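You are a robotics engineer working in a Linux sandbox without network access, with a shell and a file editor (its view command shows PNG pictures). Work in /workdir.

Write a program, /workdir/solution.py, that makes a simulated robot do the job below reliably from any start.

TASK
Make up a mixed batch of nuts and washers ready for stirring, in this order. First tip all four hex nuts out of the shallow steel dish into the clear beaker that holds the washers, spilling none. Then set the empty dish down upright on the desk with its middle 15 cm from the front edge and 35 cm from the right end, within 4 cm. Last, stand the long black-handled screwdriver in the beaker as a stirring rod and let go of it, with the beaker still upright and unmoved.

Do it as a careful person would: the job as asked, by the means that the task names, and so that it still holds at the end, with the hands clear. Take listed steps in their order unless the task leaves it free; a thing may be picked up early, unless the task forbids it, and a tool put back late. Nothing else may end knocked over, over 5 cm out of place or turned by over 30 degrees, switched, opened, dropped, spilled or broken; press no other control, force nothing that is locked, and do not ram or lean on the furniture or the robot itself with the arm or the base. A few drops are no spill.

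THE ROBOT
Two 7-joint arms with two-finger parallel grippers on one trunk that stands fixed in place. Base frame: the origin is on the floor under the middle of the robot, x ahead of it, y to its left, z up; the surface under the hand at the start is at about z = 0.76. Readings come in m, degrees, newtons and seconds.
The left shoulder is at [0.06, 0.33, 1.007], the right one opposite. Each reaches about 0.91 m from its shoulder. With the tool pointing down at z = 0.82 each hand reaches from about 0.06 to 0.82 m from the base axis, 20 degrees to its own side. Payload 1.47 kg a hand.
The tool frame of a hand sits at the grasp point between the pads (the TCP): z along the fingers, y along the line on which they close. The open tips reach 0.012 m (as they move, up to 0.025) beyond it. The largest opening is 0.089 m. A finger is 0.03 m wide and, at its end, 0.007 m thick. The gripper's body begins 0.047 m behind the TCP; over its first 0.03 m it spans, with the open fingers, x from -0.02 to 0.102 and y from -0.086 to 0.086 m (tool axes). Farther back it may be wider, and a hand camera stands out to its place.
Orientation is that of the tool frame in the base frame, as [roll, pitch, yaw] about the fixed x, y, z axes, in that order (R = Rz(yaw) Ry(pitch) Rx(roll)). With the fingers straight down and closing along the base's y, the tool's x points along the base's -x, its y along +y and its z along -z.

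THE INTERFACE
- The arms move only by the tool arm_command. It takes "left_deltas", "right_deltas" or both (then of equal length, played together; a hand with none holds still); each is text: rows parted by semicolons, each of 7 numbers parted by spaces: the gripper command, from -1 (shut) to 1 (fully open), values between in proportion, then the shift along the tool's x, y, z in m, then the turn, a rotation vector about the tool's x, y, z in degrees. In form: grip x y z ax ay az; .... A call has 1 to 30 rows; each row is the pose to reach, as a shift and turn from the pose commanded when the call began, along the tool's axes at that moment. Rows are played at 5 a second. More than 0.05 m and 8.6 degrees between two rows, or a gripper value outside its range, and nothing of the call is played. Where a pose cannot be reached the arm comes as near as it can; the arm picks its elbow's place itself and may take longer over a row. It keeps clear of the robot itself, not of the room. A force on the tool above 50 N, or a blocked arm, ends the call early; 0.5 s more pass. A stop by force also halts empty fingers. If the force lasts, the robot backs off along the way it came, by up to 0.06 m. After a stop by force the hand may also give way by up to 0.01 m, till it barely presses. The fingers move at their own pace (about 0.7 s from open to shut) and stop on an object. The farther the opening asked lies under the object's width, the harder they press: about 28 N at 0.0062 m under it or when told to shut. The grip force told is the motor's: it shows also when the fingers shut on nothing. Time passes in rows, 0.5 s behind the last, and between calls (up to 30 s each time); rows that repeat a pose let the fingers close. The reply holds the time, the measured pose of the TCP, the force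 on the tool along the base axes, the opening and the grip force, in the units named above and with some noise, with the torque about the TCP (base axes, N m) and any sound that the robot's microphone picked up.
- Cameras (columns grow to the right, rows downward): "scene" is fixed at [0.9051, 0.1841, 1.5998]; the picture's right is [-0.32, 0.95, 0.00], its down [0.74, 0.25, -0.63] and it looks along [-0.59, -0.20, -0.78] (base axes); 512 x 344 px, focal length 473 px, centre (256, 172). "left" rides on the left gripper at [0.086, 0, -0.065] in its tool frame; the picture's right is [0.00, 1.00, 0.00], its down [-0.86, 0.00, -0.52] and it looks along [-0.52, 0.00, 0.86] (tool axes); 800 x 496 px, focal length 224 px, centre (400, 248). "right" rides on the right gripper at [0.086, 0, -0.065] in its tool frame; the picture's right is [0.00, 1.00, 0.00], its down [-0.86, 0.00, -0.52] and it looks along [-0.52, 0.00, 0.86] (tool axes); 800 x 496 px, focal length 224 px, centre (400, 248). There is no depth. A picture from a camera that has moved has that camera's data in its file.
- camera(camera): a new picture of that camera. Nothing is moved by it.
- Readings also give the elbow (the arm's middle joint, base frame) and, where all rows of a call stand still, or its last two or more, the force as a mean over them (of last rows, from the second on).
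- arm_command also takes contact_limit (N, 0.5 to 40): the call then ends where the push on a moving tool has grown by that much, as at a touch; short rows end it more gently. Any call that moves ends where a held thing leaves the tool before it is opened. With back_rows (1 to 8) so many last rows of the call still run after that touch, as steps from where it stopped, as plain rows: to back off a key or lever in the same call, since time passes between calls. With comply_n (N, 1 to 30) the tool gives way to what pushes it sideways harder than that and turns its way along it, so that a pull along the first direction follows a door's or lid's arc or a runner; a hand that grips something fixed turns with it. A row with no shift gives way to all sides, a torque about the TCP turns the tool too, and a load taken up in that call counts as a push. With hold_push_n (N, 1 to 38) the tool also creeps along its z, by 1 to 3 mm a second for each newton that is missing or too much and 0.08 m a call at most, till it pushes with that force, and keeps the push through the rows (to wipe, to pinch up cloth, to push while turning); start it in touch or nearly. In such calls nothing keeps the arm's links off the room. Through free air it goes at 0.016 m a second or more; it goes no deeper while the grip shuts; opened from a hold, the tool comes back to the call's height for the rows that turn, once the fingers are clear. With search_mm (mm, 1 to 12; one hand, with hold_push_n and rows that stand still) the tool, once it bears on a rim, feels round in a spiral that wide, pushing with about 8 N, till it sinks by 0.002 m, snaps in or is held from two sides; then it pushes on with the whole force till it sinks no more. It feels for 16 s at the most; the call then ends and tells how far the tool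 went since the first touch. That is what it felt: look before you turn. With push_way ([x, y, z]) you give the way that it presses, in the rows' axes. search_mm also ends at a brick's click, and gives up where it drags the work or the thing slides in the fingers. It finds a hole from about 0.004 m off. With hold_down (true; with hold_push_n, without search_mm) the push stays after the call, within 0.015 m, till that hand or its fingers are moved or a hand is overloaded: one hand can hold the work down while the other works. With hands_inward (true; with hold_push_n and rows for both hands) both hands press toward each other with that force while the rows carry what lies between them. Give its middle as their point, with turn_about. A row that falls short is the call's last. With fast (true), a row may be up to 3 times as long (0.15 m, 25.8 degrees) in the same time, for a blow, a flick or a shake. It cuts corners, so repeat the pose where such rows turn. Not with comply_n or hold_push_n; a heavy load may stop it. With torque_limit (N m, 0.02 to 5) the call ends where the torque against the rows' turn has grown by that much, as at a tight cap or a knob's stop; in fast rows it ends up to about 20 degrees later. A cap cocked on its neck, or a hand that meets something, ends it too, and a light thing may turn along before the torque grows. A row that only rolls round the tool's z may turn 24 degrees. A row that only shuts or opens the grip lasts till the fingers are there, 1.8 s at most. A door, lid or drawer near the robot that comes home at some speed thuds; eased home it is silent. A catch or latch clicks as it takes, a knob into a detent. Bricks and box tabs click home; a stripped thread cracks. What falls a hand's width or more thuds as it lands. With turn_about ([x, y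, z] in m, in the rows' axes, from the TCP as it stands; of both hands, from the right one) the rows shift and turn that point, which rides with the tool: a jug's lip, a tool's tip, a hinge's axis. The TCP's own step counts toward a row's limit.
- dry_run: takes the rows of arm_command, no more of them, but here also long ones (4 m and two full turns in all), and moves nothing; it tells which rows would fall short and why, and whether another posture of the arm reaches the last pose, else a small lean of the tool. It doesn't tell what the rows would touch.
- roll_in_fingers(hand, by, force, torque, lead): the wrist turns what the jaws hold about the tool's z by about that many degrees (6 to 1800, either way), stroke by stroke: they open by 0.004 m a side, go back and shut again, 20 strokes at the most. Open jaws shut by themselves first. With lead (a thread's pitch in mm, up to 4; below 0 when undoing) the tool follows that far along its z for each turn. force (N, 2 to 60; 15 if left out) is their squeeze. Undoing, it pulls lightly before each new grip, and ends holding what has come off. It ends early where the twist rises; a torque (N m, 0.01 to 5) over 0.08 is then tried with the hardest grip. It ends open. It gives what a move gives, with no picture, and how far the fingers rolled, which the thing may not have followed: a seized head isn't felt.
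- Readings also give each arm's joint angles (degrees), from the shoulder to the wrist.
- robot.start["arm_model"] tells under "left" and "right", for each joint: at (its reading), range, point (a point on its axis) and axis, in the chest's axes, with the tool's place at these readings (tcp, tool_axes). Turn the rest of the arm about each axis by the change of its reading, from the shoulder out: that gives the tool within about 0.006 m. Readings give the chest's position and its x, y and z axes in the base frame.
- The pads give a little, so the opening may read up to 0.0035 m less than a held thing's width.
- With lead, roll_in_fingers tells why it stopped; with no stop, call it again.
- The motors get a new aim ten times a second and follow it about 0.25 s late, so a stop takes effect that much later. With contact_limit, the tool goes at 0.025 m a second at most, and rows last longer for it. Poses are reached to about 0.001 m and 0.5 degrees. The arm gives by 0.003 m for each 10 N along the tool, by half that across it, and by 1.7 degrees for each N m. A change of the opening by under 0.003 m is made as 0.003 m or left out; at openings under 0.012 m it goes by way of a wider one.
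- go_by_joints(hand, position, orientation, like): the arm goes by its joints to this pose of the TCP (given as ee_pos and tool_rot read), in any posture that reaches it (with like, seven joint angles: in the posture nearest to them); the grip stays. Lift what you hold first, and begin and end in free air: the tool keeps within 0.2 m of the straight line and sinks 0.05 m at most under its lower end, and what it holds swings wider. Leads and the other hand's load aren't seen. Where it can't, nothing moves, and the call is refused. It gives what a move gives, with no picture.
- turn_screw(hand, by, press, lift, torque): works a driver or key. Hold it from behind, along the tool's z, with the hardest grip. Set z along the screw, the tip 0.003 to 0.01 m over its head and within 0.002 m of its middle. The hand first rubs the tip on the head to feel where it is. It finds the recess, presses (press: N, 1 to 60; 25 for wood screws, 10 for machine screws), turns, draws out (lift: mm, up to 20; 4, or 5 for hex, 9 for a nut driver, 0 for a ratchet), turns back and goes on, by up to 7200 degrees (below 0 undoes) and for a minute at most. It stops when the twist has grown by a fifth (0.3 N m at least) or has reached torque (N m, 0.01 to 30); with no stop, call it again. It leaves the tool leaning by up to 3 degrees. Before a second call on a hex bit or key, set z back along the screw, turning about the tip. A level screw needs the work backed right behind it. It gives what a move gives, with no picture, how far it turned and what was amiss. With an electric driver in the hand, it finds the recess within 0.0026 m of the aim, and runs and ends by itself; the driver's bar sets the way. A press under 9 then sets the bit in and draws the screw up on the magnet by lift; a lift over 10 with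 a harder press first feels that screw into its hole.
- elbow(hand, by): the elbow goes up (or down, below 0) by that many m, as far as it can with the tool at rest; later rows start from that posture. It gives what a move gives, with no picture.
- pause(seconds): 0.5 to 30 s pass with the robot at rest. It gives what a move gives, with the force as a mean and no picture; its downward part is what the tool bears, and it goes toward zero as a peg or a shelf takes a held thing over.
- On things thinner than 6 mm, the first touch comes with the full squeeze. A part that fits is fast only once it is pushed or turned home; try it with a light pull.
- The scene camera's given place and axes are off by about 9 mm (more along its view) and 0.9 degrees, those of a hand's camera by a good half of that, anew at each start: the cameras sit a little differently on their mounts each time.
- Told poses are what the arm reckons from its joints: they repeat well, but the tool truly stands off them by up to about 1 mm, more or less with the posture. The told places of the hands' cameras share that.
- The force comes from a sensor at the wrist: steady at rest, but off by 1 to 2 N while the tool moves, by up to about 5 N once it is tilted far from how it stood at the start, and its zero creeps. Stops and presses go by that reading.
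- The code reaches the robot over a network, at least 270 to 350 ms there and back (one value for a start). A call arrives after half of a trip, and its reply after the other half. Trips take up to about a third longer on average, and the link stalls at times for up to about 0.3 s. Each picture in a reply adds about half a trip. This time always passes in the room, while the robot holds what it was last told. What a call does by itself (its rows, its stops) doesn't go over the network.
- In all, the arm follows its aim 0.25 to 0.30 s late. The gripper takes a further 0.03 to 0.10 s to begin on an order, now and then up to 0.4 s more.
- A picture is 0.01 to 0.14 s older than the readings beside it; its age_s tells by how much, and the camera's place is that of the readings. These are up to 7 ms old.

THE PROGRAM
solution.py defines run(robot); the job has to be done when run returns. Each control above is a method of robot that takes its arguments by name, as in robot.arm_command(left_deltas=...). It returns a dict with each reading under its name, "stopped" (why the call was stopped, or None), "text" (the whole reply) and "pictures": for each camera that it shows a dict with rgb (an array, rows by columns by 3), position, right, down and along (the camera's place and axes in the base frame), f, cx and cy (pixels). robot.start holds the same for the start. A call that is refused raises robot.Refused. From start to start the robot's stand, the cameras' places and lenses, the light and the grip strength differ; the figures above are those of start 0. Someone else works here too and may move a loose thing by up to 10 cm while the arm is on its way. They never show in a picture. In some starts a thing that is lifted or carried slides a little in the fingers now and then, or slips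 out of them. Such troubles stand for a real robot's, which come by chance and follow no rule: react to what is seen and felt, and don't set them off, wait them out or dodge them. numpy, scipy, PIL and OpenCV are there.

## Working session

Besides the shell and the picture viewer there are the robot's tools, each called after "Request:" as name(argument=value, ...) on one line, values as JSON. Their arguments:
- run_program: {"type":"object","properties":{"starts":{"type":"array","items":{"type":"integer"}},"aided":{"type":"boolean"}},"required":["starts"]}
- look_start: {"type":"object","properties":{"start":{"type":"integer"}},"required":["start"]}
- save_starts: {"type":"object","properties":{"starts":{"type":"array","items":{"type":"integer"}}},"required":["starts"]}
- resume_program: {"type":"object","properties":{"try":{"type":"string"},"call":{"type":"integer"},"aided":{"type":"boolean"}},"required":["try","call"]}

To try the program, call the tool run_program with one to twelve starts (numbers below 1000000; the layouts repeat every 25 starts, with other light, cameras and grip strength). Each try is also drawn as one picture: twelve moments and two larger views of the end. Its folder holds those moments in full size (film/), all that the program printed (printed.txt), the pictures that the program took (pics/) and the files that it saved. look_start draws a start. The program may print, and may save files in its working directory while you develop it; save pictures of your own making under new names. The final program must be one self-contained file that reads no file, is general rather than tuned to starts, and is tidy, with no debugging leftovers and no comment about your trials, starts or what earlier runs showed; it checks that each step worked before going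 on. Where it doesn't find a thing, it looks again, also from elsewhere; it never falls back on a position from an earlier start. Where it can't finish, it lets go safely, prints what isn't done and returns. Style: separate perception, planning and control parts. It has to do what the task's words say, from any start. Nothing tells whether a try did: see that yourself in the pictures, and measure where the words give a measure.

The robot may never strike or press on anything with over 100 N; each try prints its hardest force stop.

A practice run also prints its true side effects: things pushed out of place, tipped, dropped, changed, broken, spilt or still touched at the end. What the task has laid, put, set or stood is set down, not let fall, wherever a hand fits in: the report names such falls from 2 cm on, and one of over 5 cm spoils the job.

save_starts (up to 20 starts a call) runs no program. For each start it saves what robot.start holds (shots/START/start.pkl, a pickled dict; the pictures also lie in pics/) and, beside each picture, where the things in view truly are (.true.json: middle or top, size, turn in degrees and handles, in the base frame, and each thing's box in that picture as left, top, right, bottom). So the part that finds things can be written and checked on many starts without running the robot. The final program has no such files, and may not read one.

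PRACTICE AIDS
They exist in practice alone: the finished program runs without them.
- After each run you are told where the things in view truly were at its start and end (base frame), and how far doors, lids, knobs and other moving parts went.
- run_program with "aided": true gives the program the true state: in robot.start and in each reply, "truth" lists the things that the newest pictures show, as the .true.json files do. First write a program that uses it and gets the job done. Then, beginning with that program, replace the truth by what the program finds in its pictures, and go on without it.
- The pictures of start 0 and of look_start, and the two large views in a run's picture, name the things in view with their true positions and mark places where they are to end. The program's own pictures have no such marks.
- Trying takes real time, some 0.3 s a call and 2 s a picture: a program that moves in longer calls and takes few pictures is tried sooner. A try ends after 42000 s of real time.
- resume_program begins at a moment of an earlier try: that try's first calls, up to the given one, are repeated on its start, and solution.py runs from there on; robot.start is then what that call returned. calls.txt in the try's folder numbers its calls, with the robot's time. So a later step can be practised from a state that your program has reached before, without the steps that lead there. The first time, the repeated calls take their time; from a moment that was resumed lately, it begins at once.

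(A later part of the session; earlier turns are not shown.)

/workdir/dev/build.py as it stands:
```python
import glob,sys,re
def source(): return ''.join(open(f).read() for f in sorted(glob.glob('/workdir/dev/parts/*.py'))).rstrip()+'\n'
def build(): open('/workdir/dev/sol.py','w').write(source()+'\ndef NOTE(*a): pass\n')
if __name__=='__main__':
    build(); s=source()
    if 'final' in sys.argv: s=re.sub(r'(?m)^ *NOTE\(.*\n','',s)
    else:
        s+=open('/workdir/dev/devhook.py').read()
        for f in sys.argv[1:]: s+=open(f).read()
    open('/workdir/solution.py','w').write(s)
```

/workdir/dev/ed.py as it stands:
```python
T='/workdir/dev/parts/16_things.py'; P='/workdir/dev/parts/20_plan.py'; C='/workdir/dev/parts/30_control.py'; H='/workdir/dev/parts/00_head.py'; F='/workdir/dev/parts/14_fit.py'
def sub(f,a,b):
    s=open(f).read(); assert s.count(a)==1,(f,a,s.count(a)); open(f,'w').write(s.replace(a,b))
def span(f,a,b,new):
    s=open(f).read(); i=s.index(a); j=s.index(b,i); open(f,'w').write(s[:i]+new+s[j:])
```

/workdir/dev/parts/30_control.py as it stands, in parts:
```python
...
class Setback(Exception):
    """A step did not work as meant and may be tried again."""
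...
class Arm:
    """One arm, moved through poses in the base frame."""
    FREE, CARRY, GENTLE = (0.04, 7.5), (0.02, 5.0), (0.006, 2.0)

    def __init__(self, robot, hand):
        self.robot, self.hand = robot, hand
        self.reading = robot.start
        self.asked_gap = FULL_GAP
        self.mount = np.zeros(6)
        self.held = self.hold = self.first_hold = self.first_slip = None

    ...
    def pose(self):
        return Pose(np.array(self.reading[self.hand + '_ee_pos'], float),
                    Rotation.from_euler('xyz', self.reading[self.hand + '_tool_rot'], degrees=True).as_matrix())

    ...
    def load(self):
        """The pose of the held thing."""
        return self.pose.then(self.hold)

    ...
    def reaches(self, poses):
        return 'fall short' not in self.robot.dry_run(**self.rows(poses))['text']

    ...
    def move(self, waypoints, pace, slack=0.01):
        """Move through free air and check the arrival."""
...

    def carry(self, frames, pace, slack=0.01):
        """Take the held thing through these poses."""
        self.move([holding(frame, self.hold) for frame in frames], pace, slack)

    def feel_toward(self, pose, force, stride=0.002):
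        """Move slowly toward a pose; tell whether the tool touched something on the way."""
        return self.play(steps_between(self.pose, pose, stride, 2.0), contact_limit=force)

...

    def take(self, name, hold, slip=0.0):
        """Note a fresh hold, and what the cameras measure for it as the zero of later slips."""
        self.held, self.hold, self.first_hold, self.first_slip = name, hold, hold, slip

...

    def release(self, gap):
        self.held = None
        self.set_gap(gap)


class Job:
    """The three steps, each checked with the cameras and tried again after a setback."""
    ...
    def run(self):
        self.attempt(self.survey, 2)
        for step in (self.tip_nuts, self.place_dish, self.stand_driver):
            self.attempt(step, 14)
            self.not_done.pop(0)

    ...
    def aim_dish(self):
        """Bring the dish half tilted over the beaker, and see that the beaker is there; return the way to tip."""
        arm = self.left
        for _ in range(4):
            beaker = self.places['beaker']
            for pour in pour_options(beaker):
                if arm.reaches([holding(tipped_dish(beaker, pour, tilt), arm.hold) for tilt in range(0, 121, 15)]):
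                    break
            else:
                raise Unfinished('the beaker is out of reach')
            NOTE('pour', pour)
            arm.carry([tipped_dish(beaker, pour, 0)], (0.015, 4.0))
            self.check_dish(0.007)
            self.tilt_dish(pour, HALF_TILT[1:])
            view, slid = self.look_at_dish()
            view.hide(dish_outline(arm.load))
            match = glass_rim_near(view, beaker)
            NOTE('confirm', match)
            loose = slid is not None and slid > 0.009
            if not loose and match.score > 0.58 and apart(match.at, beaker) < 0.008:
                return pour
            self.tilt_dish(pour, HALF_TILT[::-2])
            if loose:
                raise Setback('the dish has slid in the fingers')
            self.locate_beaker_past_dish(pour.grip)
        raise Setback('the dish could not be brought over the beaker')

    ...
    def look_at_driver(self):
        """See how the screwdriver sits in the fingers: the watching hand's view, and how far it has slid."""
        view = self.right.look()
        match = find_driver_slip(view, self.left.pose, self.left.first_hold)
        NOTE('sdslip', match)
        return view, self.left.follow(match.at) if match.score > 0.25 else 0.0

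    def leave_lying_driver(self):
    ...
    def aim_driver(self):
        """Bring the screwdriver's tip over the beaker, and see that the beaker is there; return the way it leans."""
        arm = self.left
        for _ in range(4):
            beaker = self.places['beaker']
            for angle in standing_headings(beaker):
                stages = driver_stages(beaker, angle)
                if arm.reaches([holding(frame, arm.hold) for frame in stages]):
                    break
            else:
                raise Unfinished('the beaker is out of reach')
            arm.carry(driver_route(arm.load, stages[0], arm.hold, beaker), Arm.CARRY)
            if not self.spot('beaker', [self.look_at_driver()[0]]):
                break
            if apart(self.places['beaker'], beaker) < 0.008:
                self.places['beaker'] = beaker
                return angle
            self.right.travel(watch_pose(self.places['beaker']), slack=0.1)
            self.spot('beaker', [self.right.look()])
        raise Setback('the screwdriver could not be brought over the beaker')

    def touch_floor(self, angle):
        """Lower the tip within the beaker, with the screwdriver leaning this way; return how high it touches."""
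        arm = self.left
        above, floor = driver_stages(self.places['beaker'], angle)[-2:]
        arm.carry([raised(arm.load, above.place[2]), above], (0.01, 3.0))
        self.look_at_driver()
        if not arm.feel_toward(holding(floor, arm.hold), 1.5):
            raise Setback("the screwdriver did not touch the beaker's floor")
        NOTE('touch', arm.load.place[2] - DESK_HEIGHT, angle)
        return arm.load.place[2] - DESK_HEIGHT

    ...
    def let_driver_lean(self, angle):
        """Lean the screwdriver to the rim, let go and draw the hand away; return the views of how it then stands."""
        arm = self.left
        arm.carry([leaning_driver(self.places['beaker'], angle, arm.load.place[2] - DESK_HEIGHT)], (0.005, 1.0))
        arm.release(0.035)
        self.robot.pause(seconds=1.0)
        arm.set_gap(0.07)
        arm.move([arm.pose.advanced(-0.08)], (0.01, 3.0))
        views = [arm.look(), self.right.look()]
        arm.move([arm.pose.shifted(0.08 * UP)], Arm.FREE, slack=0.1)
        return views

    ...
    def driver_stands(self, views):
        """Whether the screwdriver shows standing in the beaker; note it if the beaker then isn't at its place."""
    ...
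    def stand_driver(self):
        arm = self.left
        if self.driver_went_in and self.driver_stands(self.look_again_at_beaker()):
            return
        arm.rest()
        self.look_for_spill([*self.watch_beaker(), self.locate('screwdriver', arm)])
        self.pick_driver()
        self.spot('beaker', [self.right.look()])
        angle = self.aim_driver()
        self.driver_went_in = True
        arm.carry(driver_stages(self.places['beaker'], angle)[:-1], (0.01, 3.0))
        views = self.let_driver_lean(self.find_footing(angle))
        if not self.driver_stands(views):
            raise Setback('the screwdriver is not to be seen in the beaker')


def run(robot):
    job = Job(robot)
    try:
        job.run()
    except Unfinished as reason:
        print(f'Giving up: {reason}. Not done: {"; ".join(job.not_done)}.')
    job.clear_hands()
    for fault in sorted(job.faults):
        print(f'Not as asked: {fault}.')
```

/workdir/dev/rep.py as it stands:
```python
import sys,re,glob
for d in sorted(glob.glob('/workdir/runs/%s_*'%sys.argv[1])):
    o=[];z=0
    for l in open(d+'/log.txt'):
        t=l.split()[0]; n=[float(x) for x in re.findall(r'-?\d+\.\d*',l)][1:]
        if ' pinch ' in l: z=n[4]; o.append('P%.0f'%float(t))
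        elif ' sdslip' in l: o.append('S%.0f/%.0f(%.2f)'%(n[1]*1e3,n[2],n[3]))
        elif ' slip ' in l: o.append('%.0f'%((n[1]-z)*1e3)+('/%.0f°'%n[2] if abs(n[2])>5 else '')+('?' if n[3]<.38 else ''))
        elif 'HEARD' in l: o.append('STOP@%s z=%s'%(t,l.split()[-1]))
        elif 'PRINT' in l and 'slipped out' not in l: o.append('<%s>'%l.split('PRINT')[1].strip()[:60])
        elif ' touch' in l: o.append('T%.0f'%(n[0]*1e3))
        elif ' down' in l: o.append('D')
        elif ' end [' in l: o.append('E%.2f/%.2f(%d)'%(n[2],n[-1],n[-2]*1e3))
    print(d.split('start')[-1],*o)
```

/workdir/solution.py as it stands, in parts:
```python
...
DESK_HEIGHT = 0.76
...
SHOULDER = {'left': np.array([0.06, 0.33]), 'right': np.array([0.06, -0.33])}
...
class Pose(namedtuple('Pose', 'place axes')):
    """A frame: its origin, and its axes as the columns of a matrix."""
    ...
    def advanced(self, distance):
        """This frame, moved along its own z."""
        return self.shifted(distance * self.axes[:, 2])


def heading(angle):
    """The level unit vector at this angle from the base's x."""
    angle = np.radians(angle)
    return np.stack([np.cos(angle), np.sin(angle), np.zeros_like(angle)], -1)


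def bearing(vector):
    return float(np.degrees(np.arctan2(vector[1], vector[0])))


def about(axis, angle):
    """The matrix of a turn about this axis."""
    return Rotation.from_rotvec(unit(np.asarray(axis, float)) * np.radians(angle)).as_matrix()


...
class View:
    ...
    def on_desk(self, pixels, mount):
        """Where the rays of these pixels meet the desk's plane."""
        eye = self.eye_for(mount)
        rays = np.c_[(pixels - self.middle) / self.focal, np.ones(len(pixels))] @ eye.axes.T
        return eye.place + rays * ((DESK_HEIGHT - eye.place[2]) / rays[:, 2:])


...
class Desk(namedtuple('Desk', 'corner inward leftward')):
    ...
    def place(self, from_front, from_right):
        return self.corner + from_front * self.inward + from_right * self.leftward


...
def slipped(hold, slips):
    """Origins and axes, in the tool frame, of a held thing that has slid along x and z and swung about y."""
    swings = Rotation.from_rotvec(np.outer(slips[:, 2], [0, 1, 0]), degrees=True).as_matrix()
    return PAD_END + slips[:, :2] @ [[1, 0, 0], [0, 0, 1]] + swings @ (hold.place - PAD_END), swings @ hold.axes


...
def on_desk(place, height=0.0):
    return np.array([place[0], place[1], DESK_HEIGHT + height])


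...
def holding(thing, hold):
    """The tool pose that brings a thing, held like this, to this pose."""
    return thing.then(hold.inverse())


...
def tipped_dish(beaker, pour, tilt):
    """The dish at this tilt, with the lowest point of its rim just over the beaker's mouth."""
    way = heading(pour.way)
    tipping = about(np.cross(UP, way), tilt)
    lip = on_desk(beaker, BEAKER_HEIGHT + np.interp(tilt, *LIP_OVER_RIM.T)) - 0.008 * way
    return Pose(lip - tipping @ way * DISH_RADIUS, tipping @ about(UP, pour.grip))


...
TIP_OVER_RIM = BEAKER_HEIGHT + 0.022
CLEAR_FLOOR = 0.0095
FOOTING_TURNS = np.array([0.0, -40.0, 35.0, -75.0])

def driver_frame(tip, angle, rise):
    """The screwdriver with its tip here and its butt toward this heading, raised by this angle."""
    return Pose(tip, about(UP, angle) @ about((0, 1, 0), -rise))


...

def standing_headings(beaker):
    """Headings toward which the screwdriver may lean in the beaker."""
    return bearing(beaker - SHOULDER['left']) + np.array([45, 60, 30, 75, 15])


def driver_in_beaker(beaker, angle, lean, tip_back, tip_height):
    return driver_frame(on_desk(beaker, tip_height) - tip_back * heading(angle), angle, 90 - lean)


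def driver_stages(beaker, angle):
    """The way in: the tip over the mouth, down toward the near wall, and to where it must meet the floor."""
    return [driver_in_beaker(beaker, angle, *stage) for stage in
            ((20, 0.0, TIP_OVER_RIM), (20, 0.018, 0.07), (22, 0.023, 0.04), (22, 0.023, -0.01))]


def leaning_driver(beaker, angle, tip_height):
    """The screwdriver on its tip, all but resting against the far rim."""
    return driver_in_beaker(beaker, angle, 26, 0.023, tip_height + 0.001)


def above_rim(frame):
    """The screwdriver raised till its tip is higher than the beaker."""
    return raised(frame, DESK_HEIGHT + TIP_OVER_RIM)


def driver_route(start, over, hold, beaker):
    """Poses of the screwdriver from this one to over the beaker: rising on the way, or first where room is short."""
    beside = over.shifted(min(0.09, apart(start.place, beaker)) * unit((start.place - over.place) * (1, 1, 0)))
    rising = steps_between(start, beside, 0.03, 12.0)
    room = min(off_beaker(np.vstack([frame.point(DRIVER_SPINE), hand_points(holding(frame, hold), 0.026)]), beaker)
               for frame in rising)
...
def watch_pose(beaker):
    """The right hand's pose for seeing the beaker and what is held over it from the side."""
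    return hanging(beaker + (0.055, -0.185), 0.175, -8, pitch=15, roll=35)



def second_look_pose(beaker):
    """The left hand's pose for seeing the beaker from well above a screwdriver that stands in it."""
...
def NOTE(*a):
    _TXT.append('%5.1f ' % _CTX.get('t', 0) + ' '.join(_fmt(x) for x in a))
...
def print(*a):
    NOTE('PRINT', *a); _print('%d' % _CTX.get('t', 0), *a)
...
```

```bash
cd /workdir/dev && cp -r parts parts_bak_$(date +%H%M) && python3 - <<'E'
from ed import *
span(P,"CLEAR_FLOOR = 0.0095","def driver_frame","""TIP_OVER_NUTS = 0.042
CLEAR_FLOOR = 0.0095
FOOTING_SWINGS = (0.0, -45.0, 45.0, 90.0)


""")
span(P,"def standing_headings","def above_rim",'''def standing_headings(beaker):
    """Headings toward which the hand may point when it stands the screwdriver in the beaker."""
    return bearing(beaker - SHOULDER['left']) + np.array([45, 60, 30, 75, 15])


def driver_in_beaker(beaker, angle, swing, tip_height, lean=22.0, tip_back=0.023):
    """The screwdriver with its tip near the wall, leaning this far aside from the hand's heading."""
    tip = on_desk(beaker, tip_height) - tip_back * heading(angle + swing)
    return Pose(tip, about(heading(angle + swing + 90), lean) @ driver_frame(tip, angle, 90).axes)


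def driver_way_in(beaker, angle):
    """The tip over the mouth, then down toward the near wall."""
    return [driver_in_beaker(beaker, angle, 0.0, *stage)
            for stage in ((TIP_OVER_RIM, 20.0, 0.0), (0.07, 20.0, 0.018), (TIP_OVER_NUTS,))]


def driver_sweep(beaker, angle, first, last):
    """The tip along the wall, above the nuts, from one swing to another, and then to where it must meet the floor."""
    swings = np.linspace(first, last, int(abs(last - first) / 15) + 1)
    return [*(driver_in_beaker(beaker, angle, swing, TIP_OVER_NUTS) for swing in swings),
            driver_in_beaker(beaker, angle, last, -0.01)]


def leaning_driver(beaker, angle, swing, tip_height):
    """The screwdriver on its tip, all but resting against the far rim."""
    return driver_in_beaker(beaker, angle, swing, tip_height + 0.001, lean=26.0)


''')
sub(P,"roll=35)\n\n\n\ndef second","roll=35)\n\n\ndef second")
sub(C,"self.held = self.hold = self.first_hold = self.first_slip = None","self.held = self.hold = self.slip = self.first_hold = self.first_slip = None")
span(C,"    def take(self","    def release",'''    def take(self, name, hold, slip=(0.0, 0.0, 0.0)):
        """Note a fresh hold, and what the cameras measure for it as the zero of later slips."""
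        self.held = name
        self.hold = self.first_hold = hold
        self.slip = self.first_slip = np.array(slip)

    def follow(self, slip):
        """Bring the hold up to date with a measured slip; return how far the thing has slid toward the tips."""
        self.slip, change = slip, slip - self.first_slip
        self.hold = Pose(*(part[0] for part in slipped(self.first_hold, change[None])))
        return change[1]

''')
sub(C,'''        return view, self.left.follow(match.at) if match.score > 0.25 else 0.0
''','''        needed = 0.25 if abs(match.at[2] - self.left.slip[2]) < 8 else 0.42
        return view, self.left.follow(match.at) if match.score > needed else 0.0
''')
sub(C,'''    def carry(self, frames, pace''','''    def can_carry(self, frames):
        return self.reaches([holding(frame, self.hold) for frame in frames])

    def carry(self, frames, pace''')
sub(C,"if arm.reaches([holding(tipped_dish(beaker, pour, tilt), arm.hold) for tilt in range(0, 121, 15)]):","if arm.can_carry([tipped_dish(beaker, pour, tilt) for tilt in range(0, 121, 15)]):")
sub(C,'''and see that the beaker is there; return the way it leans."""''','''and see that the beaker is there; return the heading."""''')
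sub(C,'''                stages = driver_stages(beaker, angle)
                if arm.reaches([holding(frame, arm.hold) for frame in stages]):
''','''                way_in = driver_way_in(beaker, angle)
                if arm.can_carry(way_in + driver_sweep(beaker, angle, 0.0, 0.0)):
''')
sub(C,"driver_route(arm.load, stages[0], arm.hold, beaker)","driver_route(arm.load, way_in[0], arm.hold, beaker)")
span(C,"    def touch_floor","        arm.release(0.035)",'''    def touch_floor(self, sweep):
        """Take the tip along a sweep within the beaker and lower it; return how high it touches."""
        arm = self.left
        arm.carry(sweep[:-1], Arm.INSIDE)
        if not arm.feel_toward(holding(sweep[-1], arm.hold), 1.5):
            raise Setback("the screwdriver did not touch the beaker's floor")
        NOTE('touch', arm.load.place[2] - DESK_HEIGHT)
        return arm.load.place[2] - DESK_HEIGHT

    def find_footing(self, angle):
        """Feel along the wall for a low place for the tip, which stands badly on nuts; return the swing to it."""
        heights, last = {}, 0.0
        for swing in FOOTING_SWINGS:
            sweep = driver_sweep(self.places['beaker'], angle, last, swing)
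            if self.left.can_carry(sweep):
                heights[swing], last = self.touch_floor(sweep), swing
                if heights[swing] < CLEAR_FLOOR:
                    break
        lowest = min(heights, key=heights.get, default=last)
        if lowest != last or not heights:
            self.touch_floor(driver_sweep(self.places['beaker'], angle, last, lowest))
        return lowest

    def let_driver_lean(self, angle, swing):
        """Lean the screwdriver to the rim, let go and draw the hand away; return the views of how it then stands."""
        arm = self.left
        arm.carry([leaning_driver(self.places['beaker'], angle, swing, arm.load.place[2] - DESK_HEIGHT)], (0.005, 1.0))
''')
sub(C,"arm.move([arm.pose.advanced(-0.08)], (0.01, 3.0))","arm.move([arm.pose.advanced(-0.08)], Arm.INSIDE)")
sub(C,"FREE, CARRY, GENTLE = (0.04, 7.5), (0.02, 5.0), (0.006, 2.0)","FREE, CARRY, INSIDE, GENTLE = (0.04, 7.5), (0.02, 5.0), (0.01, 3.0), (0.006, 2.0)")
span(C,"        arm.carry(driver_stages(","def run(robot)",'''        arm.carry(driver_way_in(self.places['beaker'], angle), Arm.INSIDE)
        self.look_at_driver()
        views = self.let_driver_lean(angle, self.find_footing(angle))
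        if not self.driver_stands(views):
            raise Setback('the screwdriver is not to be seen in the beaker')


''')
E
sed -i 's/Arm\.INSIDE/Arm.SLOW/g; s/FREE, CARRY, INSIDE, GENTLE/FREE, CARRY, SLOW, GENTLE/' parts/30_control.py
cat > inj_foot.py <<'E'


# ---- injection: probe all places, end on a chosen one, and miss the first final look ----
_tf, _ds = Job.touch_floor, Job.driver_stands
_F = dict(n=0)
def _tf2(self, sweep):
    h = _tf(self, sweep); _F['n'] += 1
    b = self.places['beaker']
    want = (4 if b[0] < .545 else 3 if b[1] < .005 else 2 if b[1] > .055 else 1)
    return 0.015 if _F['n'] == want else 0.02
def _ds2(self, views):
    r = _ds(self, views)
    if not _F.get('missed'): _F['missed'] = 1; return False
    return r
Job.touch_floor, Job.driver_stands = _tf2, _ds2
E
python3 build.py inj_foot.py && grep -n "driver_stages\|FOOTING_TURNS" ../solution.py; python3 - <<'E'
import sys; sys.path.insert(0,'/workdir/dev')
import numpy as np, sol, importlib.util
sp=importlib.util.spec_from_file_location('v2','/workdir/dev/final_v2.py'); v2=importlib.util.module_from_spec(sp); sp.loader.exec_module(v2)
b=np.array([.57,.03])
for f,g in zip(sol.driver_way_in(b,12)+sol.driver_sweep(b,12,0,0)[-1:], v2.driver_stages(b,12)):
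    print((f.place-g.place).round(4), abs(f.axes-g.axes).max())
f,g=sol.leaning_driver(b,12,0,.004),v2.leaning_driver(b,12,.004); print((f.place-g.place).round(4), abs(f.axes-g.axes).max())
for fr in sol.driver_sweep(b,12,-45,45): print((fr.place[:2]-b).round(4), fr.place[2].round(3), fr.axes[:,0].round(2), fr.axes[:,2].round(2))
E
sed -i "s/elif ' touch' in l/elif ' touch ' in l/" rep.py
```

```text
[0. 0. 0.] 1.6653345369377348e-16
[0. 0. 0.] 1.6653345369377348e-16
[0.    0.    0.007] 5.551115123125783e-16
[0. 0. 0.] 5.551115123125783e-16
[0. 0. 0.] 2.220446049250313e-16
[-0.0193  0.0125] 0.802 [ 0.31 -0.2   0.93] [-0.93 -0.24  0.26]
[-0.0219  0.0071] 0.802 [ 0.36 -0.12  0.93] [-0.92 -0.23  0.32]
[-0.023   0.0012] 0.802 [ 0.37 -0.02  0.93] [-0.91 -0.21  0.36]
[-0.0225 -0.0048] 0.802 [0.37 0.08 0.93] [-0.91 -0.19  0.37]
[-0.0205 -0.0104] 0.802 [0.33 0.17 0.93] [-0.92 -0.18  0.36]
[-0.0171 -0.0154] 0.802 [0.28 0.25 0.93] [-0.93 -0.17  0.32]
[-0.0125 -0.0193] 0.802 [0.2  0.31 0.93] [-0.95 -0.16  0.26]
[-0.0125 -0.0193] 0.75 [0.2  0.31 0.93] [-0.95 -0.16  0.26]
```

Request:
run_program(starts=[55,56,57,58], aided=true)

```text
start 55: the program ran to its end; ended at 237 s after 108 calls; force stops 0; side effects: none; picture: runs/025_start55/film.png
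truly, at the start (base frame, m): fuse dish middle [0.59, -0.18, 0.77], turned -90.0 degrees; lab beaker middle [0.57, -0.018, 0.807], turned -90.0 degrees; nut middle [0.577, -0.167, 0.768], turned -90.0 degrees; nut middle [0.577, -0.193, 0.768], turned -90.0 degrees; nut middle [0.603, -0.167, 0.768], turned -90.0 degrees; nut middle [0.603, -0.193, 0.768], turned -90.0 degrees; desk front top [0.5, 0.2, 0.76], turned -90.0 degrees; flat screwdriver middle [0.522, 0.12, 0.769], turned -71.0 degrees
truly, at the end (base frame, m): fuse dish middle [0.519, -0.254, 0.77], turned -101.0 degrees; lab beaker middle [0.57, -0.018, 0.807], turned -90.0 degrees; nut middle [0.58, -0.024, 0.773], turned -45.0 degrees; nut middle [0.571, -0.002, 0.769], turned 39.0 degrees; nut middle [0.596, -0.024, 0.773], turned -97.0 degrees; nut middle [0.568, 0.001, 0.782], turned -98.0 degrees; desk front top [0.5, 0.2, 0.76], turned -90.0 degrees; flat screwdriver middle [0.582, -0.004, 0.852], turned -57.0 degrees; test probe middle [0.664, 0.462, 0.768], turned 108.0 degrees; tester switch middle [0.742, 0.269, 0.814], turned to -10.0 degrees (shut -10.0, open 10.0); test probe middle [0.69, 0.453, 0.768], turned 104.0 degrees; fuse holder cap middle [0.742, 0.228, 0.821], turned -90.0 degrees
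truly, parts that move: soldering iron power key slides from 0 (shut) to 1 (open) mm: -0 at the start, -0 to -0 on the way, -0 at the end; tester switch turns from -10 (shut) to 10 (open) degrees: -10 at the start, -10 to -10 on the way, -10 at the end; monitor power key slides from 0 (shut) to 1 (open) mm: -0 at the start, -0 to -0 on the way, -0 at the end; fuel gauge needle turns from 0 (shut) to 100 (open) degrees: -0 at the start, -0 to -0 on the way, -0 at the end
204 Setback: the screwdriver is not to be seen in the beaker.

start 56: the program ran to its end; ended at 235 s after 107 calls; force stops 0; side effects: none; picture: runs/025_start56/film.png
truly, at the start (base frame, m): fuse dish middle [0.59, -0.08, 0.77], turned -90.0 degrees; lab beaker middle [0.57, 0.082, 0.807], turned -90.0 degrees; nut middle [0.577, -0.067, 0.768], turned -90.0 degrees; nut middle [0.577, -0.093, 0.768], turned -90.0 degrees; nut middle [0.603, -0.067, 0.768], turned -90.0 degrees; nut middle [0.603, -0.093, 0.768], turned -90.0 degrees; desk front top [0.5, 0.3, 0.76], turned -90.0 degrees; flat screwdriver middle [0.522, 0.22, 0.769], turned -71.0 degrees
truly, at the end (base frame, m): fuse dish middle [0.519, -0.153, 0.77], turned -100.0 degrees; lab beaker middle [0.57, 0.082, 0.807], turned -90.0 degrees; nut middle [0.578, 0.088, 0.768], turned 154.0 degrees; nut middle [0.558, 0.09, 0.771], turned 100.0 degrees; nut middle [0.568, 0.104, 0.772], turned 15.0 degrees; nut middle [0.584, 0.065, 0.771], turned -103.0 degrees; desk front top [0.5, 0.3, 0.76], turned -90.0 degrees; flat screwdriver middle [0.587, 0.071, 0.852], turned -57.0 degrees; fuse holder cap middle [0.742, 0.328, 0.821], turned -90.0 degrees; tester switch middle [0.742, 0.369, 0.814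], turned to -10.0 degrees (shut -10.0, open 10.0)
truly, parts that move: tester switch turns from -10 (shut) to 10 (open) degrees: -10 at the start, -10 to -10 on the way, -10 at the end; soldering iron power key slides from 0 (shut) to 1 (open) mm: -0 at the start, -0 to -0 on the way, -0 at the end; fuel gauge needle turns from 0 (shut) to 100 (open) degrees: -0 at the start, -0 to -0 on the way, -0 at the end
202 Setback: the screwdriver is not to be seen in the beaker.

start 57: the program ran to its end; ended at 230 s after 107 calls; force stops 0; side effects: none; picture: runs/025_start57/film.png
truly, at the start (base frame, m): fuse dish middle [0.59, -0.13, 0.77], turned -90.0 degrees; lab beaker middle [0.57, 0.032, 0.807], turned -90.0 degrees; nut middle [0.577, -0.117, 0.768], turned -90.0 degrees; nut middle [0.577, -0.143, 0.768], turned -90.0 degrees; nut middle [0.603, -0.117, 0.768], turned -90.0 degrees; nut middle [0.603, -0.143, 0.768], turned -90.0 degrees; desk front top [0.5, 0.25, 0.76], turned -90.0 degrees; flat screwdriver middle [0.522, 0.17, 0.769], turned -71.0 degrees
truly, at the end (base frame, m): fuse dish middle [0.518, -0.203, 0.77], turned -92.0 degrees; lab beaker middle [0.57, 0.032, 0.807], turned -90.0 degrees; nut middle [0.585, 0.038, 0.769], turned 144.0 degrees; nut middle [0.555, 0.043, 0.771], turned 93.0 degrees; nut middle [0.579, 0.05, 0.773], turned -166.0 degrees; nut middle [0.583, 0.02, 0.773], turned -50.0 degrees; desk front top [0.5, 0.25, 0.76], turned -90.0 degrees; flat screwdriver middle [0.589, 0.032, 0.851], turned -62.0 degrees; tester switch middle [0.742, 0.319, 0.814], turned to -10.0 degrees (shut -10.0, open 10.0); fuse holder cap middle [0.742, 0.278, 0.821], turned -90.0 degrees; test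 probe middle [0.664, 0.512, 0.768], turned 108.0 degrees
truly, parts that move: tester switch turns from -10 (shut) to 10 (open) degrees: -10 at the start, -10 to -10 on the way, -10 at the end; soldering iron power key slides from 0 (shut) to 1 (open) mm: -0 at the start, -0 to -0 on the way, -0 at the end; monitor power key slides from 0 (shut) to 1 (open) mm: -0 at the start, -0 to -0 on the way, -0 at the end; fuel gauge needle turns from 0 (shut) to 100 (open) degrees: -0 at the start, -0 to -0 on the way, -0 at the end
199 Setback: the screwdriver is not to be seen in the beaker.

start 58: the program ran to its end; ended at 228 s after 105 calls; force stops 0; side effects: none; picture: runs/025_start58/film.png
truly, at the start (base frame, m): fuse dish middle [0.54, -0.13, 0.77], turned -90.0 degrees; lab beaker middle [0.52, 0.032, 0.807], turned -90.0 degrees; nut middle [0.527, -0.117, 0.768], turned -90.0 degrees; nut middle [0.527, -0.143, 0.768], turned -90.0 degrees; nut middle [0.553, -0.117, 0.768], turned -90.0 degrees; nut middle [0.553, -0.143, 0.768], turned -90.0 degrees; desk front top [0.45, 0.25, 0.76], turned -90.0 degrees; flat screwdriver middle [0.472, 0.17, 0.769], turned -71.0 degrees
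truly, at the end (base frame, m): fuse dish middle [0.468, -0.197, 0.77], turned -102.0 degrees; lab beaker middle [0.52, 0.032, 0.807], turned -90.0 degrees; nut middle [0.523, 0.05, 0.77], turned -57.0 degrees; nut middle [0.502, 0.027, 0.772], turned 44.0 degrees; nut middle [0.536, 0.043, 0.774], turned 67.0 degrees; nut middle [0.53, 0.023, 0.771], turned 48.0 degrees; desk front top [0.45, 0.25, 0.76], turned -90.0 degrees; flat screwdriver middle [0.515, 0.047, 0.849], turned -63.0 degrees; tester switch middle [0.692, 0.319, 0.814], turned to -10.0 degrees (shut -10.0, open 10.0); fuse holder cap middle [0.692, 0.278, 0.821], turned -90.0 degrees; test probe middle [0.614, 0.512, 0.768], turned 108.0 degrees; fuel gauge tester middle [0.721, 0.33, 0.795], turned -90.0 degrees
truly, parts that move: soldering iron power key slides from 0 (shut) to 1 (open) mm: -0 at the start, -0 to -0 on the way, -0 at the end; tester switch turns from -10 (shut) to 10 (open) degrees: -10 at the start, -10 to -10 on the way, -10 at the end
192 Setback: the screwdriver is not to be seen in the beaker.
```

```bash
cd /workdir/dev && python3 rep.py 025; for s in 55 58; do echo $s; grep -E "touch_floor|stand_driver|let_driver|aim_driver" ../runs/025_start$s/q.txt | tail -18 | cut -c1-130; grep -E "DRY|HEARD" ../runs/025_start$s/log.txt | cut -c1-200; done; grep -h " end \[" ../runs/025_*/log.txt
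```

```text
55 P53 2 1 2 3 2 4 D S2/0(0.64) S0/1(0.47) S0/1(0.41) T3 T3 T4 T3 T4 E0.51/0.58(8) <Setback: the screwdriver is not to be seen in the beaker.> E0.68/0.53(8)
56 P52 1 0 1 1 2 3 D S0/1(0.65) S1/1(0.58) S-0/2(0.36) T2 T14 T4 T2 T14 E0.48/0.52(8) <Setback: the screwdriver is not to be seen in the beaker.> E0.57/0.56(8)
57 P50 2 1 2 5 4 3 D S3/1(0.64) S-0/1(0.50) S-0/1(0.38) T-0 T10 T3 T0 T0 E0.53/0.53(8) <Setback: the screwdriver is not to be seen in the beaker.> E0.61/0.54(8)
58 P52 1 1 3 4 4 5 D S2/2(0.61) S-2/1(0.54) S-2/2(0.39) T17 T3 T4 T4 E0.54/0.48(8) <Setback: the screwdriver is not to be seen in the beaker.> E0.63/0.57(8)
55
137.2 l pick_driver/stand_driver [ 24  28  -5 107   3  46  35] [0.59 0.14 0.81] e[0.23 0.26 1.24]
144.2 l carry/aim_driver [ 52  14 -10 108 -85  46 113] [ 0.61 -0.01  1.04] e[0.14 0.24 1.28]
147.8 l carry/stand_driver [ 53  19  -9 112 -88  46 122] [ 0.6  -0.02  0.96] e[0.15 0.22 1.27]
149.9 l carry/touch_floor [ 52  19  -9 112 -89  45 122] [ 0.6  -0.01  0.96] e[0.15 0.22 1.27]
155.1 l touch_floor/_tf2 [ 55  24 -12 112 -91  44 128] [ 0.6  -0.01  0.92] e[0.16 0.2  1.26]
158.5 l carry/touch_floor [ 59  25 -10 107 -89  55 112] [ 0.59 -0.05  0.96] e[0.16 0.19 1.25]
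163.9 l touch_floor/_tf2 [ 59  29 -10 106 -91  55 116] [ 0.59 -0.04  0.92] e[0.16 0.17 1.24]
168.7 l carry/touch_floor [  55   14  -12  121 -103   47  150] [0.58 0.01 0.96] e[0.14 0.24 1.28]
173.9 l touch_floor/_tf2 [  55   19  -11  121 -106   48  156] [0.58 0.01 0.92] e[0.15 0.22 1.27]
177.2 l carry/touch_floor [  60   18   -9  128 -112   69  171] [0.55 0.02 0.96] e[0.14 0.22 1.27]
182.4 l touch_floor/_tf2 [  59   23   -8  126 -112   71  176] [0.55 0.02 0.92] e[0.15 0.19 1.25]
185.3 l carry/touch_floor [  52   14   -9  121 -104   48  151] [0.58 0.01 0.96] e[0.14 0.24 1.28]
190.6 l touch_floor/_tf2 [  52   19   -8  121 -106   49  156] [0.58 0.01 0.92] e[0.15 0.22 1.27]
193.3 l carry/let_driver_lean [  50   18   -9  121 -108   45  159] [0.59 0.02 0.92] e[0.16 0.23 1.27]
195.4 l release/let_driver_lean [  50   18   -9  121 -108   45  159] [0.59 0.02 0.92] e[0.16 0.23 1.27]
198.7 l let_driver_lean/stand_driver [  50   18   -9  121 -108   45  159] [0.59 0.02 0.92] e[0.16 0.23 1.27]
201.3 l let_driver_lean/stand_driver [  55    7   -4  131 -100   51  155] [0.51 0.01 0.95] e[0.11 0.26 1.29]
204.1 l let_driver_lean/stand_driver [ 54  -2  -4 130 -92  50 141] [0.51 0.01 1.03] e[0.09 0.3  1.3 ]
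58
132.3 l pick_driver/stand_driver [ 19  21  -2 123   1  36  33] [0.53 0.19 0.78] e[0.21 0.28 1.26]
133.7 l pick_driver/stand_driver [ 19  21  -2 123   1  36  33] [0.53 0.19 0.79] e[0.21 0.28 1.26]
135.5 l pick_driver/stand_driver [ 19  18  -2 122   1  40  33] [0.53 0.19 0.81] e[0.19 0.29 1.27]
142.7 l carry/aim_driver [ 30   2  14 122 -86  49 115] [0.56 0.04 1.04] e[0.11 0.29 1.3 ]
146.2 l carry/stand_driver [ 31   8  15 126 -94  50 127] [0.55 0.03 0.96] e[0.13 0.27 1.29]
148.5 l carry/touch_floor [ 30   8  15 126 -93  50 126] [0.55 0.03 0.96] e[0.13 0.27 1.29]
152.4 l touch_floor/_tf2 [ 31  11  15 126 -95  50 130] [0.55 0.03 0.94] e[0.14 0.26 1.29]
155.7 l carry/touch_floor [ 36  15  17 121 -94  64 115] [0.54 0.   0.96] e[0.15 0.24 1.28]
161.0 l touch_floor/_tf2 [ 36  19  17 121 -97  65 120] [0.54 0.   0.92] e[0.17 0.23 1.27]
165.6 l carry/touch_floor [  30    3   15  135 -105   52  153] [0.53 0.06 0.96] e[0.11 0.29 1.3 ]
170.8 l touch_floor/_tf2 [  30    8   15  135 -109   54  159] [0.53 0.06 0.92] e[0.13 0.27 1.29]
174.0 l carry/touch_floor [  35    7   19  142 -111   75  172] [0.5  0.06 0.96] e[0.12 0.27 1.29]
179.2 l touch_floor/_tf2 [  23   16   32  141 -115   82  175] [0.5  0.06 0.92] e[0.16 0.26 1.28]
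181.2 l carry/let_driver_lean [  -8   26   63  144 -122   94  175] [0.5  0.08 0.91] e[0.21 0.3  1.26]
182.5 l release/let_driver_lean [  -8   26   63  144 -122   94  175] [0.5  0.08 0.91] e[0.21 0.3  1.26]
185.8 l let_driver_lean/stand_driver [  -8   26   63  144 -122   94  175] [0.5  0.08 0.91] e[0.21 0.3  1.26]
188.6 l let_driver_lean/stand_driver [ -10   33   78  150 -114  109  175] [0.42 0.06 0.92] e[0.24 0.31 1.25]
192.1 l let_driver_lean/stand_driver [ -34   31  106  151 -111  106  163] [0.42 0.06 1.  ] e[0.2  0.36 1.27]
204.1 end [ 0.5699 -0.0204] 0.51 [-0.0115 -0.0193  0.013   0.0164  0.008 ] 0.58
225.2 end [ 0.5718 -0.02  ] 0.68 [-0.0125 -0.0227  0.0118  0.0157  0.008 ] 0.53
202.1 end [0.5687 0.0799] 0.48 [-0.0208  0.0082  0.0202 -0.0091  0.008 ] 0.52
223.0 end [0.5704 0.082 ] 0.57 [-0.0265  0.0038  0.0177 -0.011   0.008 ] 0.56
199.0 end [0.5693 0.0289] 0.53 [-0.0296 -0.0118  0.0202  0.0026  0.008 ] 0.53
218.5 end [0.5696 0.0278] 0.61 [-0.0291 -0.0111  0.0194  0.0023  0.008 ] 0.54
192.1 end [0.5183 0.0261] 0.54 [ 0.0044 -0.0301 -0.0043  0.0216  0.008 ] 0.48
216.0 end [0.5202 0.0274] 0.63 [ 0.0029 -0.0328 -0.0061  0.0206  0.008 ] 0.57
```

View /workdir/runs/025_start58/film.png

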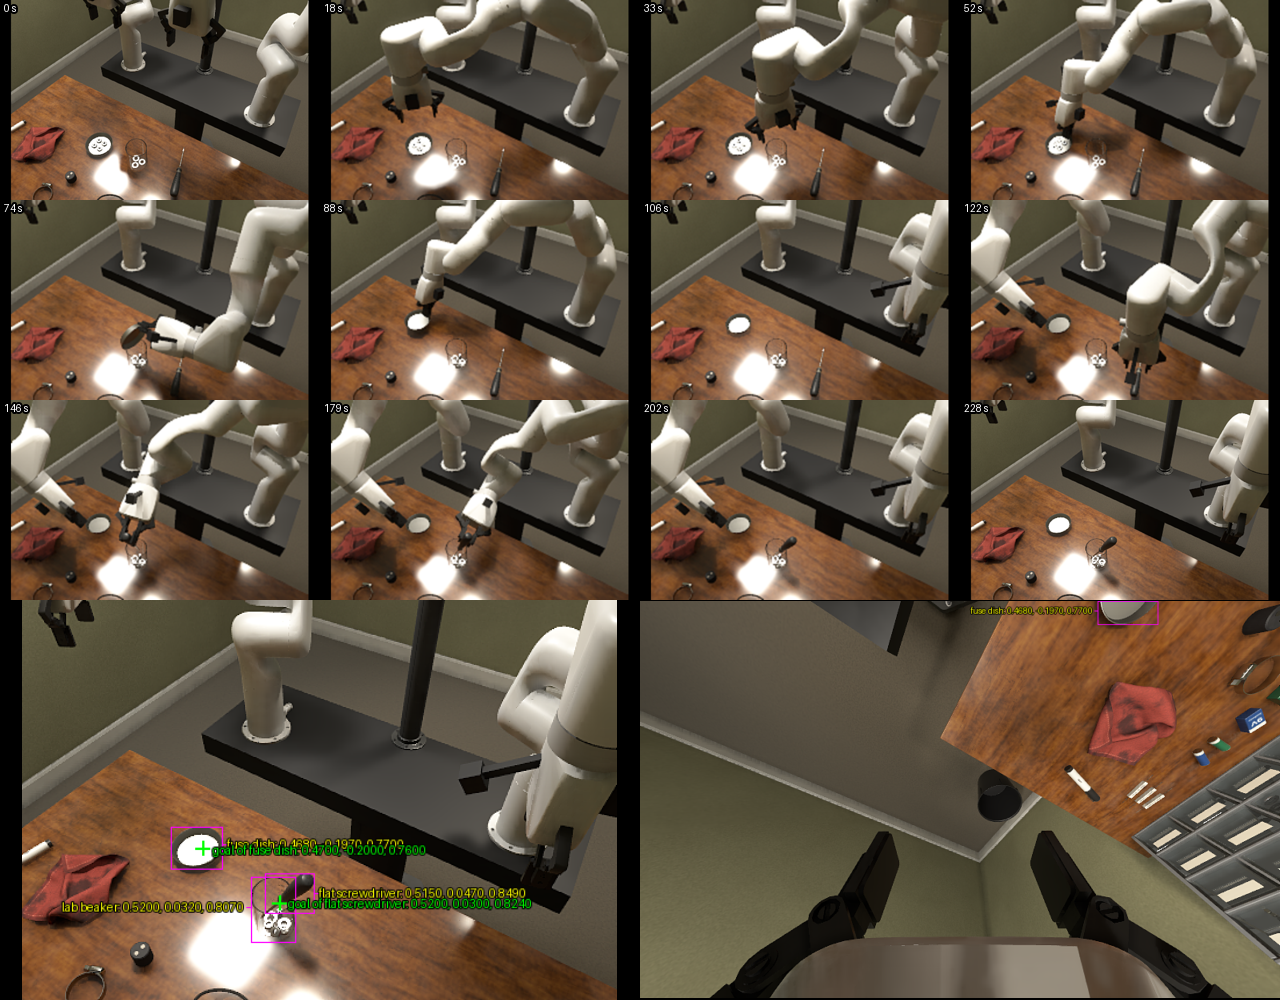

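```bash
cd /workdir/dev && python3 - <<'E'
from ed import *
sub(P,"FOOTING_SWINGS = (0.0, -45.0, 45.0, 90.0)","FOOTING_SWINGS = (0.0, -45.0, 45.0)")
E
python3 build.py final && cp ../solution.py final_v3.py && cd .. && awk 'length>120{print FILENAME": "FNR}' solution.py; grep -nE "NOTE|open\(|truth|pickle|import " solution.py; python3 -m pyflakes solution.py 2>&1 | head; python3 - <<'E'
import ast,re
s=open('/workdir/solution.py').read(); t=ast.parse(s)
names=set()
for n in ast.walk(t):
    if isinstance(n,(ast.FunctionDef,ast.ClassDef)): names.add(n.name)
for n in t.body:
    if isinstance(n,ast.Assign):
        for g in n.targets:
            for m in ast.walk(g):
                if isinstance(m,ast.Name): names.add(m.id)
print('unused:',[n for n in names if len(re.findall(r'\b'+n+r'\b',s))<2])
print(len(s.split('\n')),'lines'); print(re.findall(r'\n{4,}',s))
E
sed -n '/^def standing_headings/,/^def above_rim/p;/def look_at_driver/,/def leave_lying/p;/def aim_driver/,$p' solution.py; sed -n '/^# ---- Calib/,/^# ---- Matching/p' solution.py | head -5; cat dev/parts/12_calib.py | head -90
```

```text
6:from collections import namedtuple
7:from contextlib import suppress
8:from itertools import combinations, product
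10:import cv2
11:import numpy as np
12:from scipy.ndimage import correlate1d, maximum_filter1d
13:from scipy.optimize import least_squares
14:from scipy.spatial.transform import Rotation
python3.13: No module named pyflakes
unused: []
1363 lines
[]
def standing_headings(beaker):
    """Headings toward which the hand may point when it stands the screwdriver in the beaker."""
    return bearing(beaker - SHOULDER['left']) + np.array([45, 60, 30, 75, 15])


def driver_in_beaker(beaker, angle, swing, tip_height, lean=22.0, tip_back=0.023):
    """The screwdriver with its tip near the wall, leaning this far aside from the hand's heading."""
    tip = on_desk(beaker, tip_height) - tip_back * heading(angle + swing)
    return Pose(tip, about(heading(angle + swing + 90), lean) @ driver_frame(tip, angle, 90).axes)


def driver_way_in(beaker, angle):
    """The tip over the mouth, then down toward the near wall."""
    return [driver_in_beaker(beaker, angle, 0.0, *stage)
            for stage in ((TIP_OVER_RIM, 20.0, 0.0), (0.07, 20.0, 0.018), (TIP_OVER_NUTS,))]


def driver_sweep(beaker, angle, first, last):
    """The tip along the wall, above the nuts, from one swing to another, and then to where it must meet the floor."""
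    swings = np.linspace(first, last, int(abs(last - first) / 15) + 1)
    return [*(driver_in_beaker(beaker, angle, swing, TIP_OVER_NUTS) for swing in swings),
            driver_in_beaker(beaker, angle, last, -0.01)]


def leaning_driver(beaker, angle, swing, tip_height):
    """The screwdriver on its tip, all but resting against the far rim."""
    return driver_in_beaker(beaker, angle, swing, tip_height + 0.001, lean=26.0)


def above_rim(frame):
    def look_at_driver(self):
        """See how the screwdriver sits in the fingers: the watching hand's view, and how far it has slid."""
        view = self.right.look()
        match = find_driver_slip(view, self.left.pose, self.left.first_hold)
        needed = 0.25 if abs(match.at[2] - self.left.slip[2]) < 8 else 0.42
        return view, self.left.follow(match.at) if match.score > needed else 0.0

    def leave_lying_driver(self):
    def aim_driver(self):
        """Bring the screwdriver's tip over the beaker, and see that the beaker is there; return the heading."""
        arm = self.left
        for _ in range(4):
            beaker = self.places['beaker']
            for angle in standing_headings(beaker):
                way_in = driver_way_in(beaker, angle)
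                if arm.can_carry(way_in + driver_sweep(beaker, angle, 0.0, 0.0)):
                    break
            else:
                raise Unfinished('the beaker is out of reach')
            arm.carry(driver_route(arm.load, way_in[0], arm.hold, beaker), Arm.CARRY)
            if not self.spot('beaker', [self.look_at_driver()[0]]):
                break
            if apart(self.places['beaker'], beaker) < 0.008:
                self.places['beaker'] = beaker
                return angle
            self.right.travel(watch_pose(self.places['beaker']), slack=0.1)
            self.spot('beaker', [self.right.look()])
        raise Setback('the screwdriver could not be brought over the beaker')

    def touch_floor(self, sweep):
        """Take the tip along a sweep within the beaker and lower it; return how high it touches."""
        arm = self.left
        arm.carry(sweep[:-1], Arm.SLOW)
        if not arm.feel_toward(holding(sweep[-1], arm.hold), 1.5):
            raise Setback("the screwdriver did not touch the beaker's floor")
        return arm.load.place[2] - DESK_HEIGHT

    def find_footing(self, angle):
        """Feel along the wall for a low place for the tip, which stands badly on nuts; return the swing to it."""
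        heights, last = {}, 0.0
        for swing in FOOTING_SWINGS:
            sweep = driver_sweep(self.places['beaker'], angle, last, swing)
            if self.left.can_carry(sweep):
                heights[swing], last = self.touch_floor(sweep), swing
                if heights[swing] < CLEAR_FLOOR:
                    break
        lowest = min(heights, key=heights.get, default=last)
        if lowest != last or not heights:
            self.touch_floor(driver_sweep(self.places['beaker'], angle, last, lowest))
        return lowest

    def let_driver_lean(self, angle, swing):
        """Lean the screwdriver to the rim, let go and draw the hand away; return the views of how it then stands."""
        arm = self.left
        arm.carry([leaning_driver(self.places['beaker'], angle, swing, arm.load.place[2] - DESK_HEIGHT)], (0.005, 1.0))
        arm.release(0.035)
        self.robot.pause(seconds=1.0)
        arm.set_gap(0.07)
        arm.move([arm.pose.advanced(-0.08)], Arm.SLOW)
        views = [arm.look(), self.right.look()]
        arm.move([arm.pose.shifted(0.08 * UP)], Arm.FREE, slack=0.1)
        return views

    def look_again_at_beaker(self):
        self.right.travel(watch_pose(self.places['beaker']), slack=0.1)
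        self.left.travel(second_look_pose(self.places['beaker']), slack=0.1)
        return [self.left.look(), self.right.look()]

    def driver_stands(self, views):
        """Whether the screwdriver shows standing in the beaker; note it if the beaker then isn't at its place."""
        beaker = beaker_near(views, self.wood, self.places['beaker'])
        standing = find_standing_driver(views, self.wood, beaker.at)
        if standing.score < 0.35:
            return False
        if beaker.score < 0.35 or apart(beaker.at, self.places['beaker']) > 0.01:
            self.faults.add('the beaker does not seem to stand where it stood')
        return True

    def stand_driver(self):
        arm = self.left
        if self.driver_went_in and self.driver_stands(self.look_again_at_beaker()):
            return
        arm.rest()
        self.look_for_spill([*self.watch_beaker(), self.locate('screwdriver', arm)])
        self.pick_driver()
        self.spot('beaker', [self.right.look()])
        angle = self.aim_driver()
        self.driver_went_in = True
        arm.carry(driver_way_in(self.places['beaker'], angle), Arm.SLOW)
        self.look_at_driver()
        views = self.let_driver_lean(angle, self.find_footing(angle))
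        if not self.driver_stands(views):
            raise Setback('the screwdriver is not to be seen in the beaker')


def run(robot):
    job = Job(robot)
    try:
        job.run()
    except Unfinished as reason:
        print(f'Giving up: {reason}. Not done: {"; ".join(job.not_done)}.')
    job.clear_hands()
    for fault in sorted(job.faults):
        print(f'Not as asked: {fault}.')

# ---- The cameras' mounts, from the wood grain that several views share ------------------------------

def wood_warmth(views):
    """How warm the desk's colour shows under the hands."""
    values = []
    for view in views:
        pixels = view.project(level_grid(view.tool.place - 0.1, view.tool.place + 0.1, 0.005, DESK_HEIGHT))
        values.append(pick(view.warmth, pixels)[pick(view.free, pixels) > 0.99])
    return float(np.median(np.concatenate(values)))


def grain_map(view, grid, wood):
    """The fine grain of the desk's top on the grid, and where it shows as bare wood from near enough."""
    pixels = view.project(grid)
    light = pick(view.light, pixels)
    offset = grid - view.eye.place
    near = np.hypot(offset[..., 0], offset[..., 1]) < -1.25 * offset[..., 2]
    bare = (pick(view.free * (view.warmth > 0.55 * wood), pixels) > 0.99) & near
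    return cv2.GaussianBlur(light, (0, 0), 1.0) - cv2.GaussianBlur(light, (0, 0), 4.0), bare


def match_grain(first, second, reach, half=16):
    """Patches of one grain map found again in another: cell, shift, and how sharply the shift is known."""
    size = 2 * half + 1
    usable = cv2.blur((first[1] & second[1]).astype(np.float32), (size, size)) > 0.99
    edge = half + reach
    for i in range(edge, usable.shape[0] - edge, half + 4):
        for j in range(edge, usable.shape[1] - edge, half + 4):
            if not usable[i, j]:
                continue
            fit = cv2.matchTemplate(second[0][i - edge:i + edge + 1, j - edge:j + edge + 1],
                                    first[0][i - half:i + half + 1, j - half:j + half + 1], cv2.TM_CCOEFF_NORMED)
            a, b = np.unravel_index(fit.argmax(), fit.shape)
            if fit[a, b] < 0.55 or not (0 < a < 2 * reach and 0 < b < 2 * reach):
                continue
            top = fit[a - 1:a + 2, b - 1:b + 2]
            slope = np.array([top[2, 1] - top[0, 1], top[1, 2] - top[1, 0]]) / 2
            twist = (top[2, 2] + top[0, 0] - top[2, 0] - top[0, 2]) / 4
            curve = -np.array([[top[2, 1] + top[0, 1] - 2 * top[1, 1], twist],
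                               [twist, top[1, 2] + top[1, 0] - 2 * top[1, 1]]])
            if np.linalg.eigvalsh(curve)[0] > 0.01:
                shift = np.array([a, b]) - reach + np.linalg.solve(curve, slope)
                yield (i, j), shift, np.linalg.cholesky(curve / np.trace(curve)).T


def calibrate(views, wood):
    """Each camera's error on its mount, such that the grain agrees in all views, and how many patches agree."""
    step = 0.0015
    spread = np.array([0.005] * 3 + [0.008] * 3)
    eyes = np.array([view.eye.place for view in views])
    grid = level_grid(eyes.min(0) - 0.3, eyes.max(0) + 0.3, step, DESK_HEIGHT)

    def mounts_of(errors):
        return {'left': errors[:6] * spread, 'right': errors[6:] * spread}

    def misfit_mm(errors, pairs):
        mounts, parts = mounts_of(errors), []
        for a, b, pixels_a, pixels_b, weights in pairs:
            gaps = a.on_desk(pixels_a, mounts[a.hand]) - b.on_desk(pixels_b, mounts[b.hand])
            parts.append(np.einsum('nij,nj->ni', weights, gaps[:, :2]).ravel() * 1000)
        return np.concatenate(parts)

    errors, agreeing = np.zeros(12), 0
    for reach, tolerance_mm in ((24, 2.0), (5, 0.4)):
        maps, pairs = [grain_map(view, grid, wood) for view in views], []
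        for a, b in combinations(range(len(views)), 2):
            found = list(match_grain(maps[a], maps[b], reach))
            if found:
                points = np.array([grid[cell] for cell, _, _ in found])
                shifts = np.array([[*shift, 0.0] for _, shift, _ in found]) * step
                pairs.append((views[a], views[b], views[a].project(points), views[b].project(points + shifts),
                              np.array([weight for _, _, weight in found])))
        if not pairs:
            break
        for _ in range(5):
            trust = 1 / np.hypot(tolerance_mm, misfit_mm(errors, pairs))
            errors = least_squares(lambda e: np.r_[trust * misfit_mm(e, pairs), e], errors, max_nfev=4).x
        agreeing = int((np.abs(misfit_mm(errors, pairs)) < 0.5).sum()) // 2
        for view in views:
            view.set_mount(mounts_of(errors)[view.hand])
    return mounts_of(errors), agreeing
```

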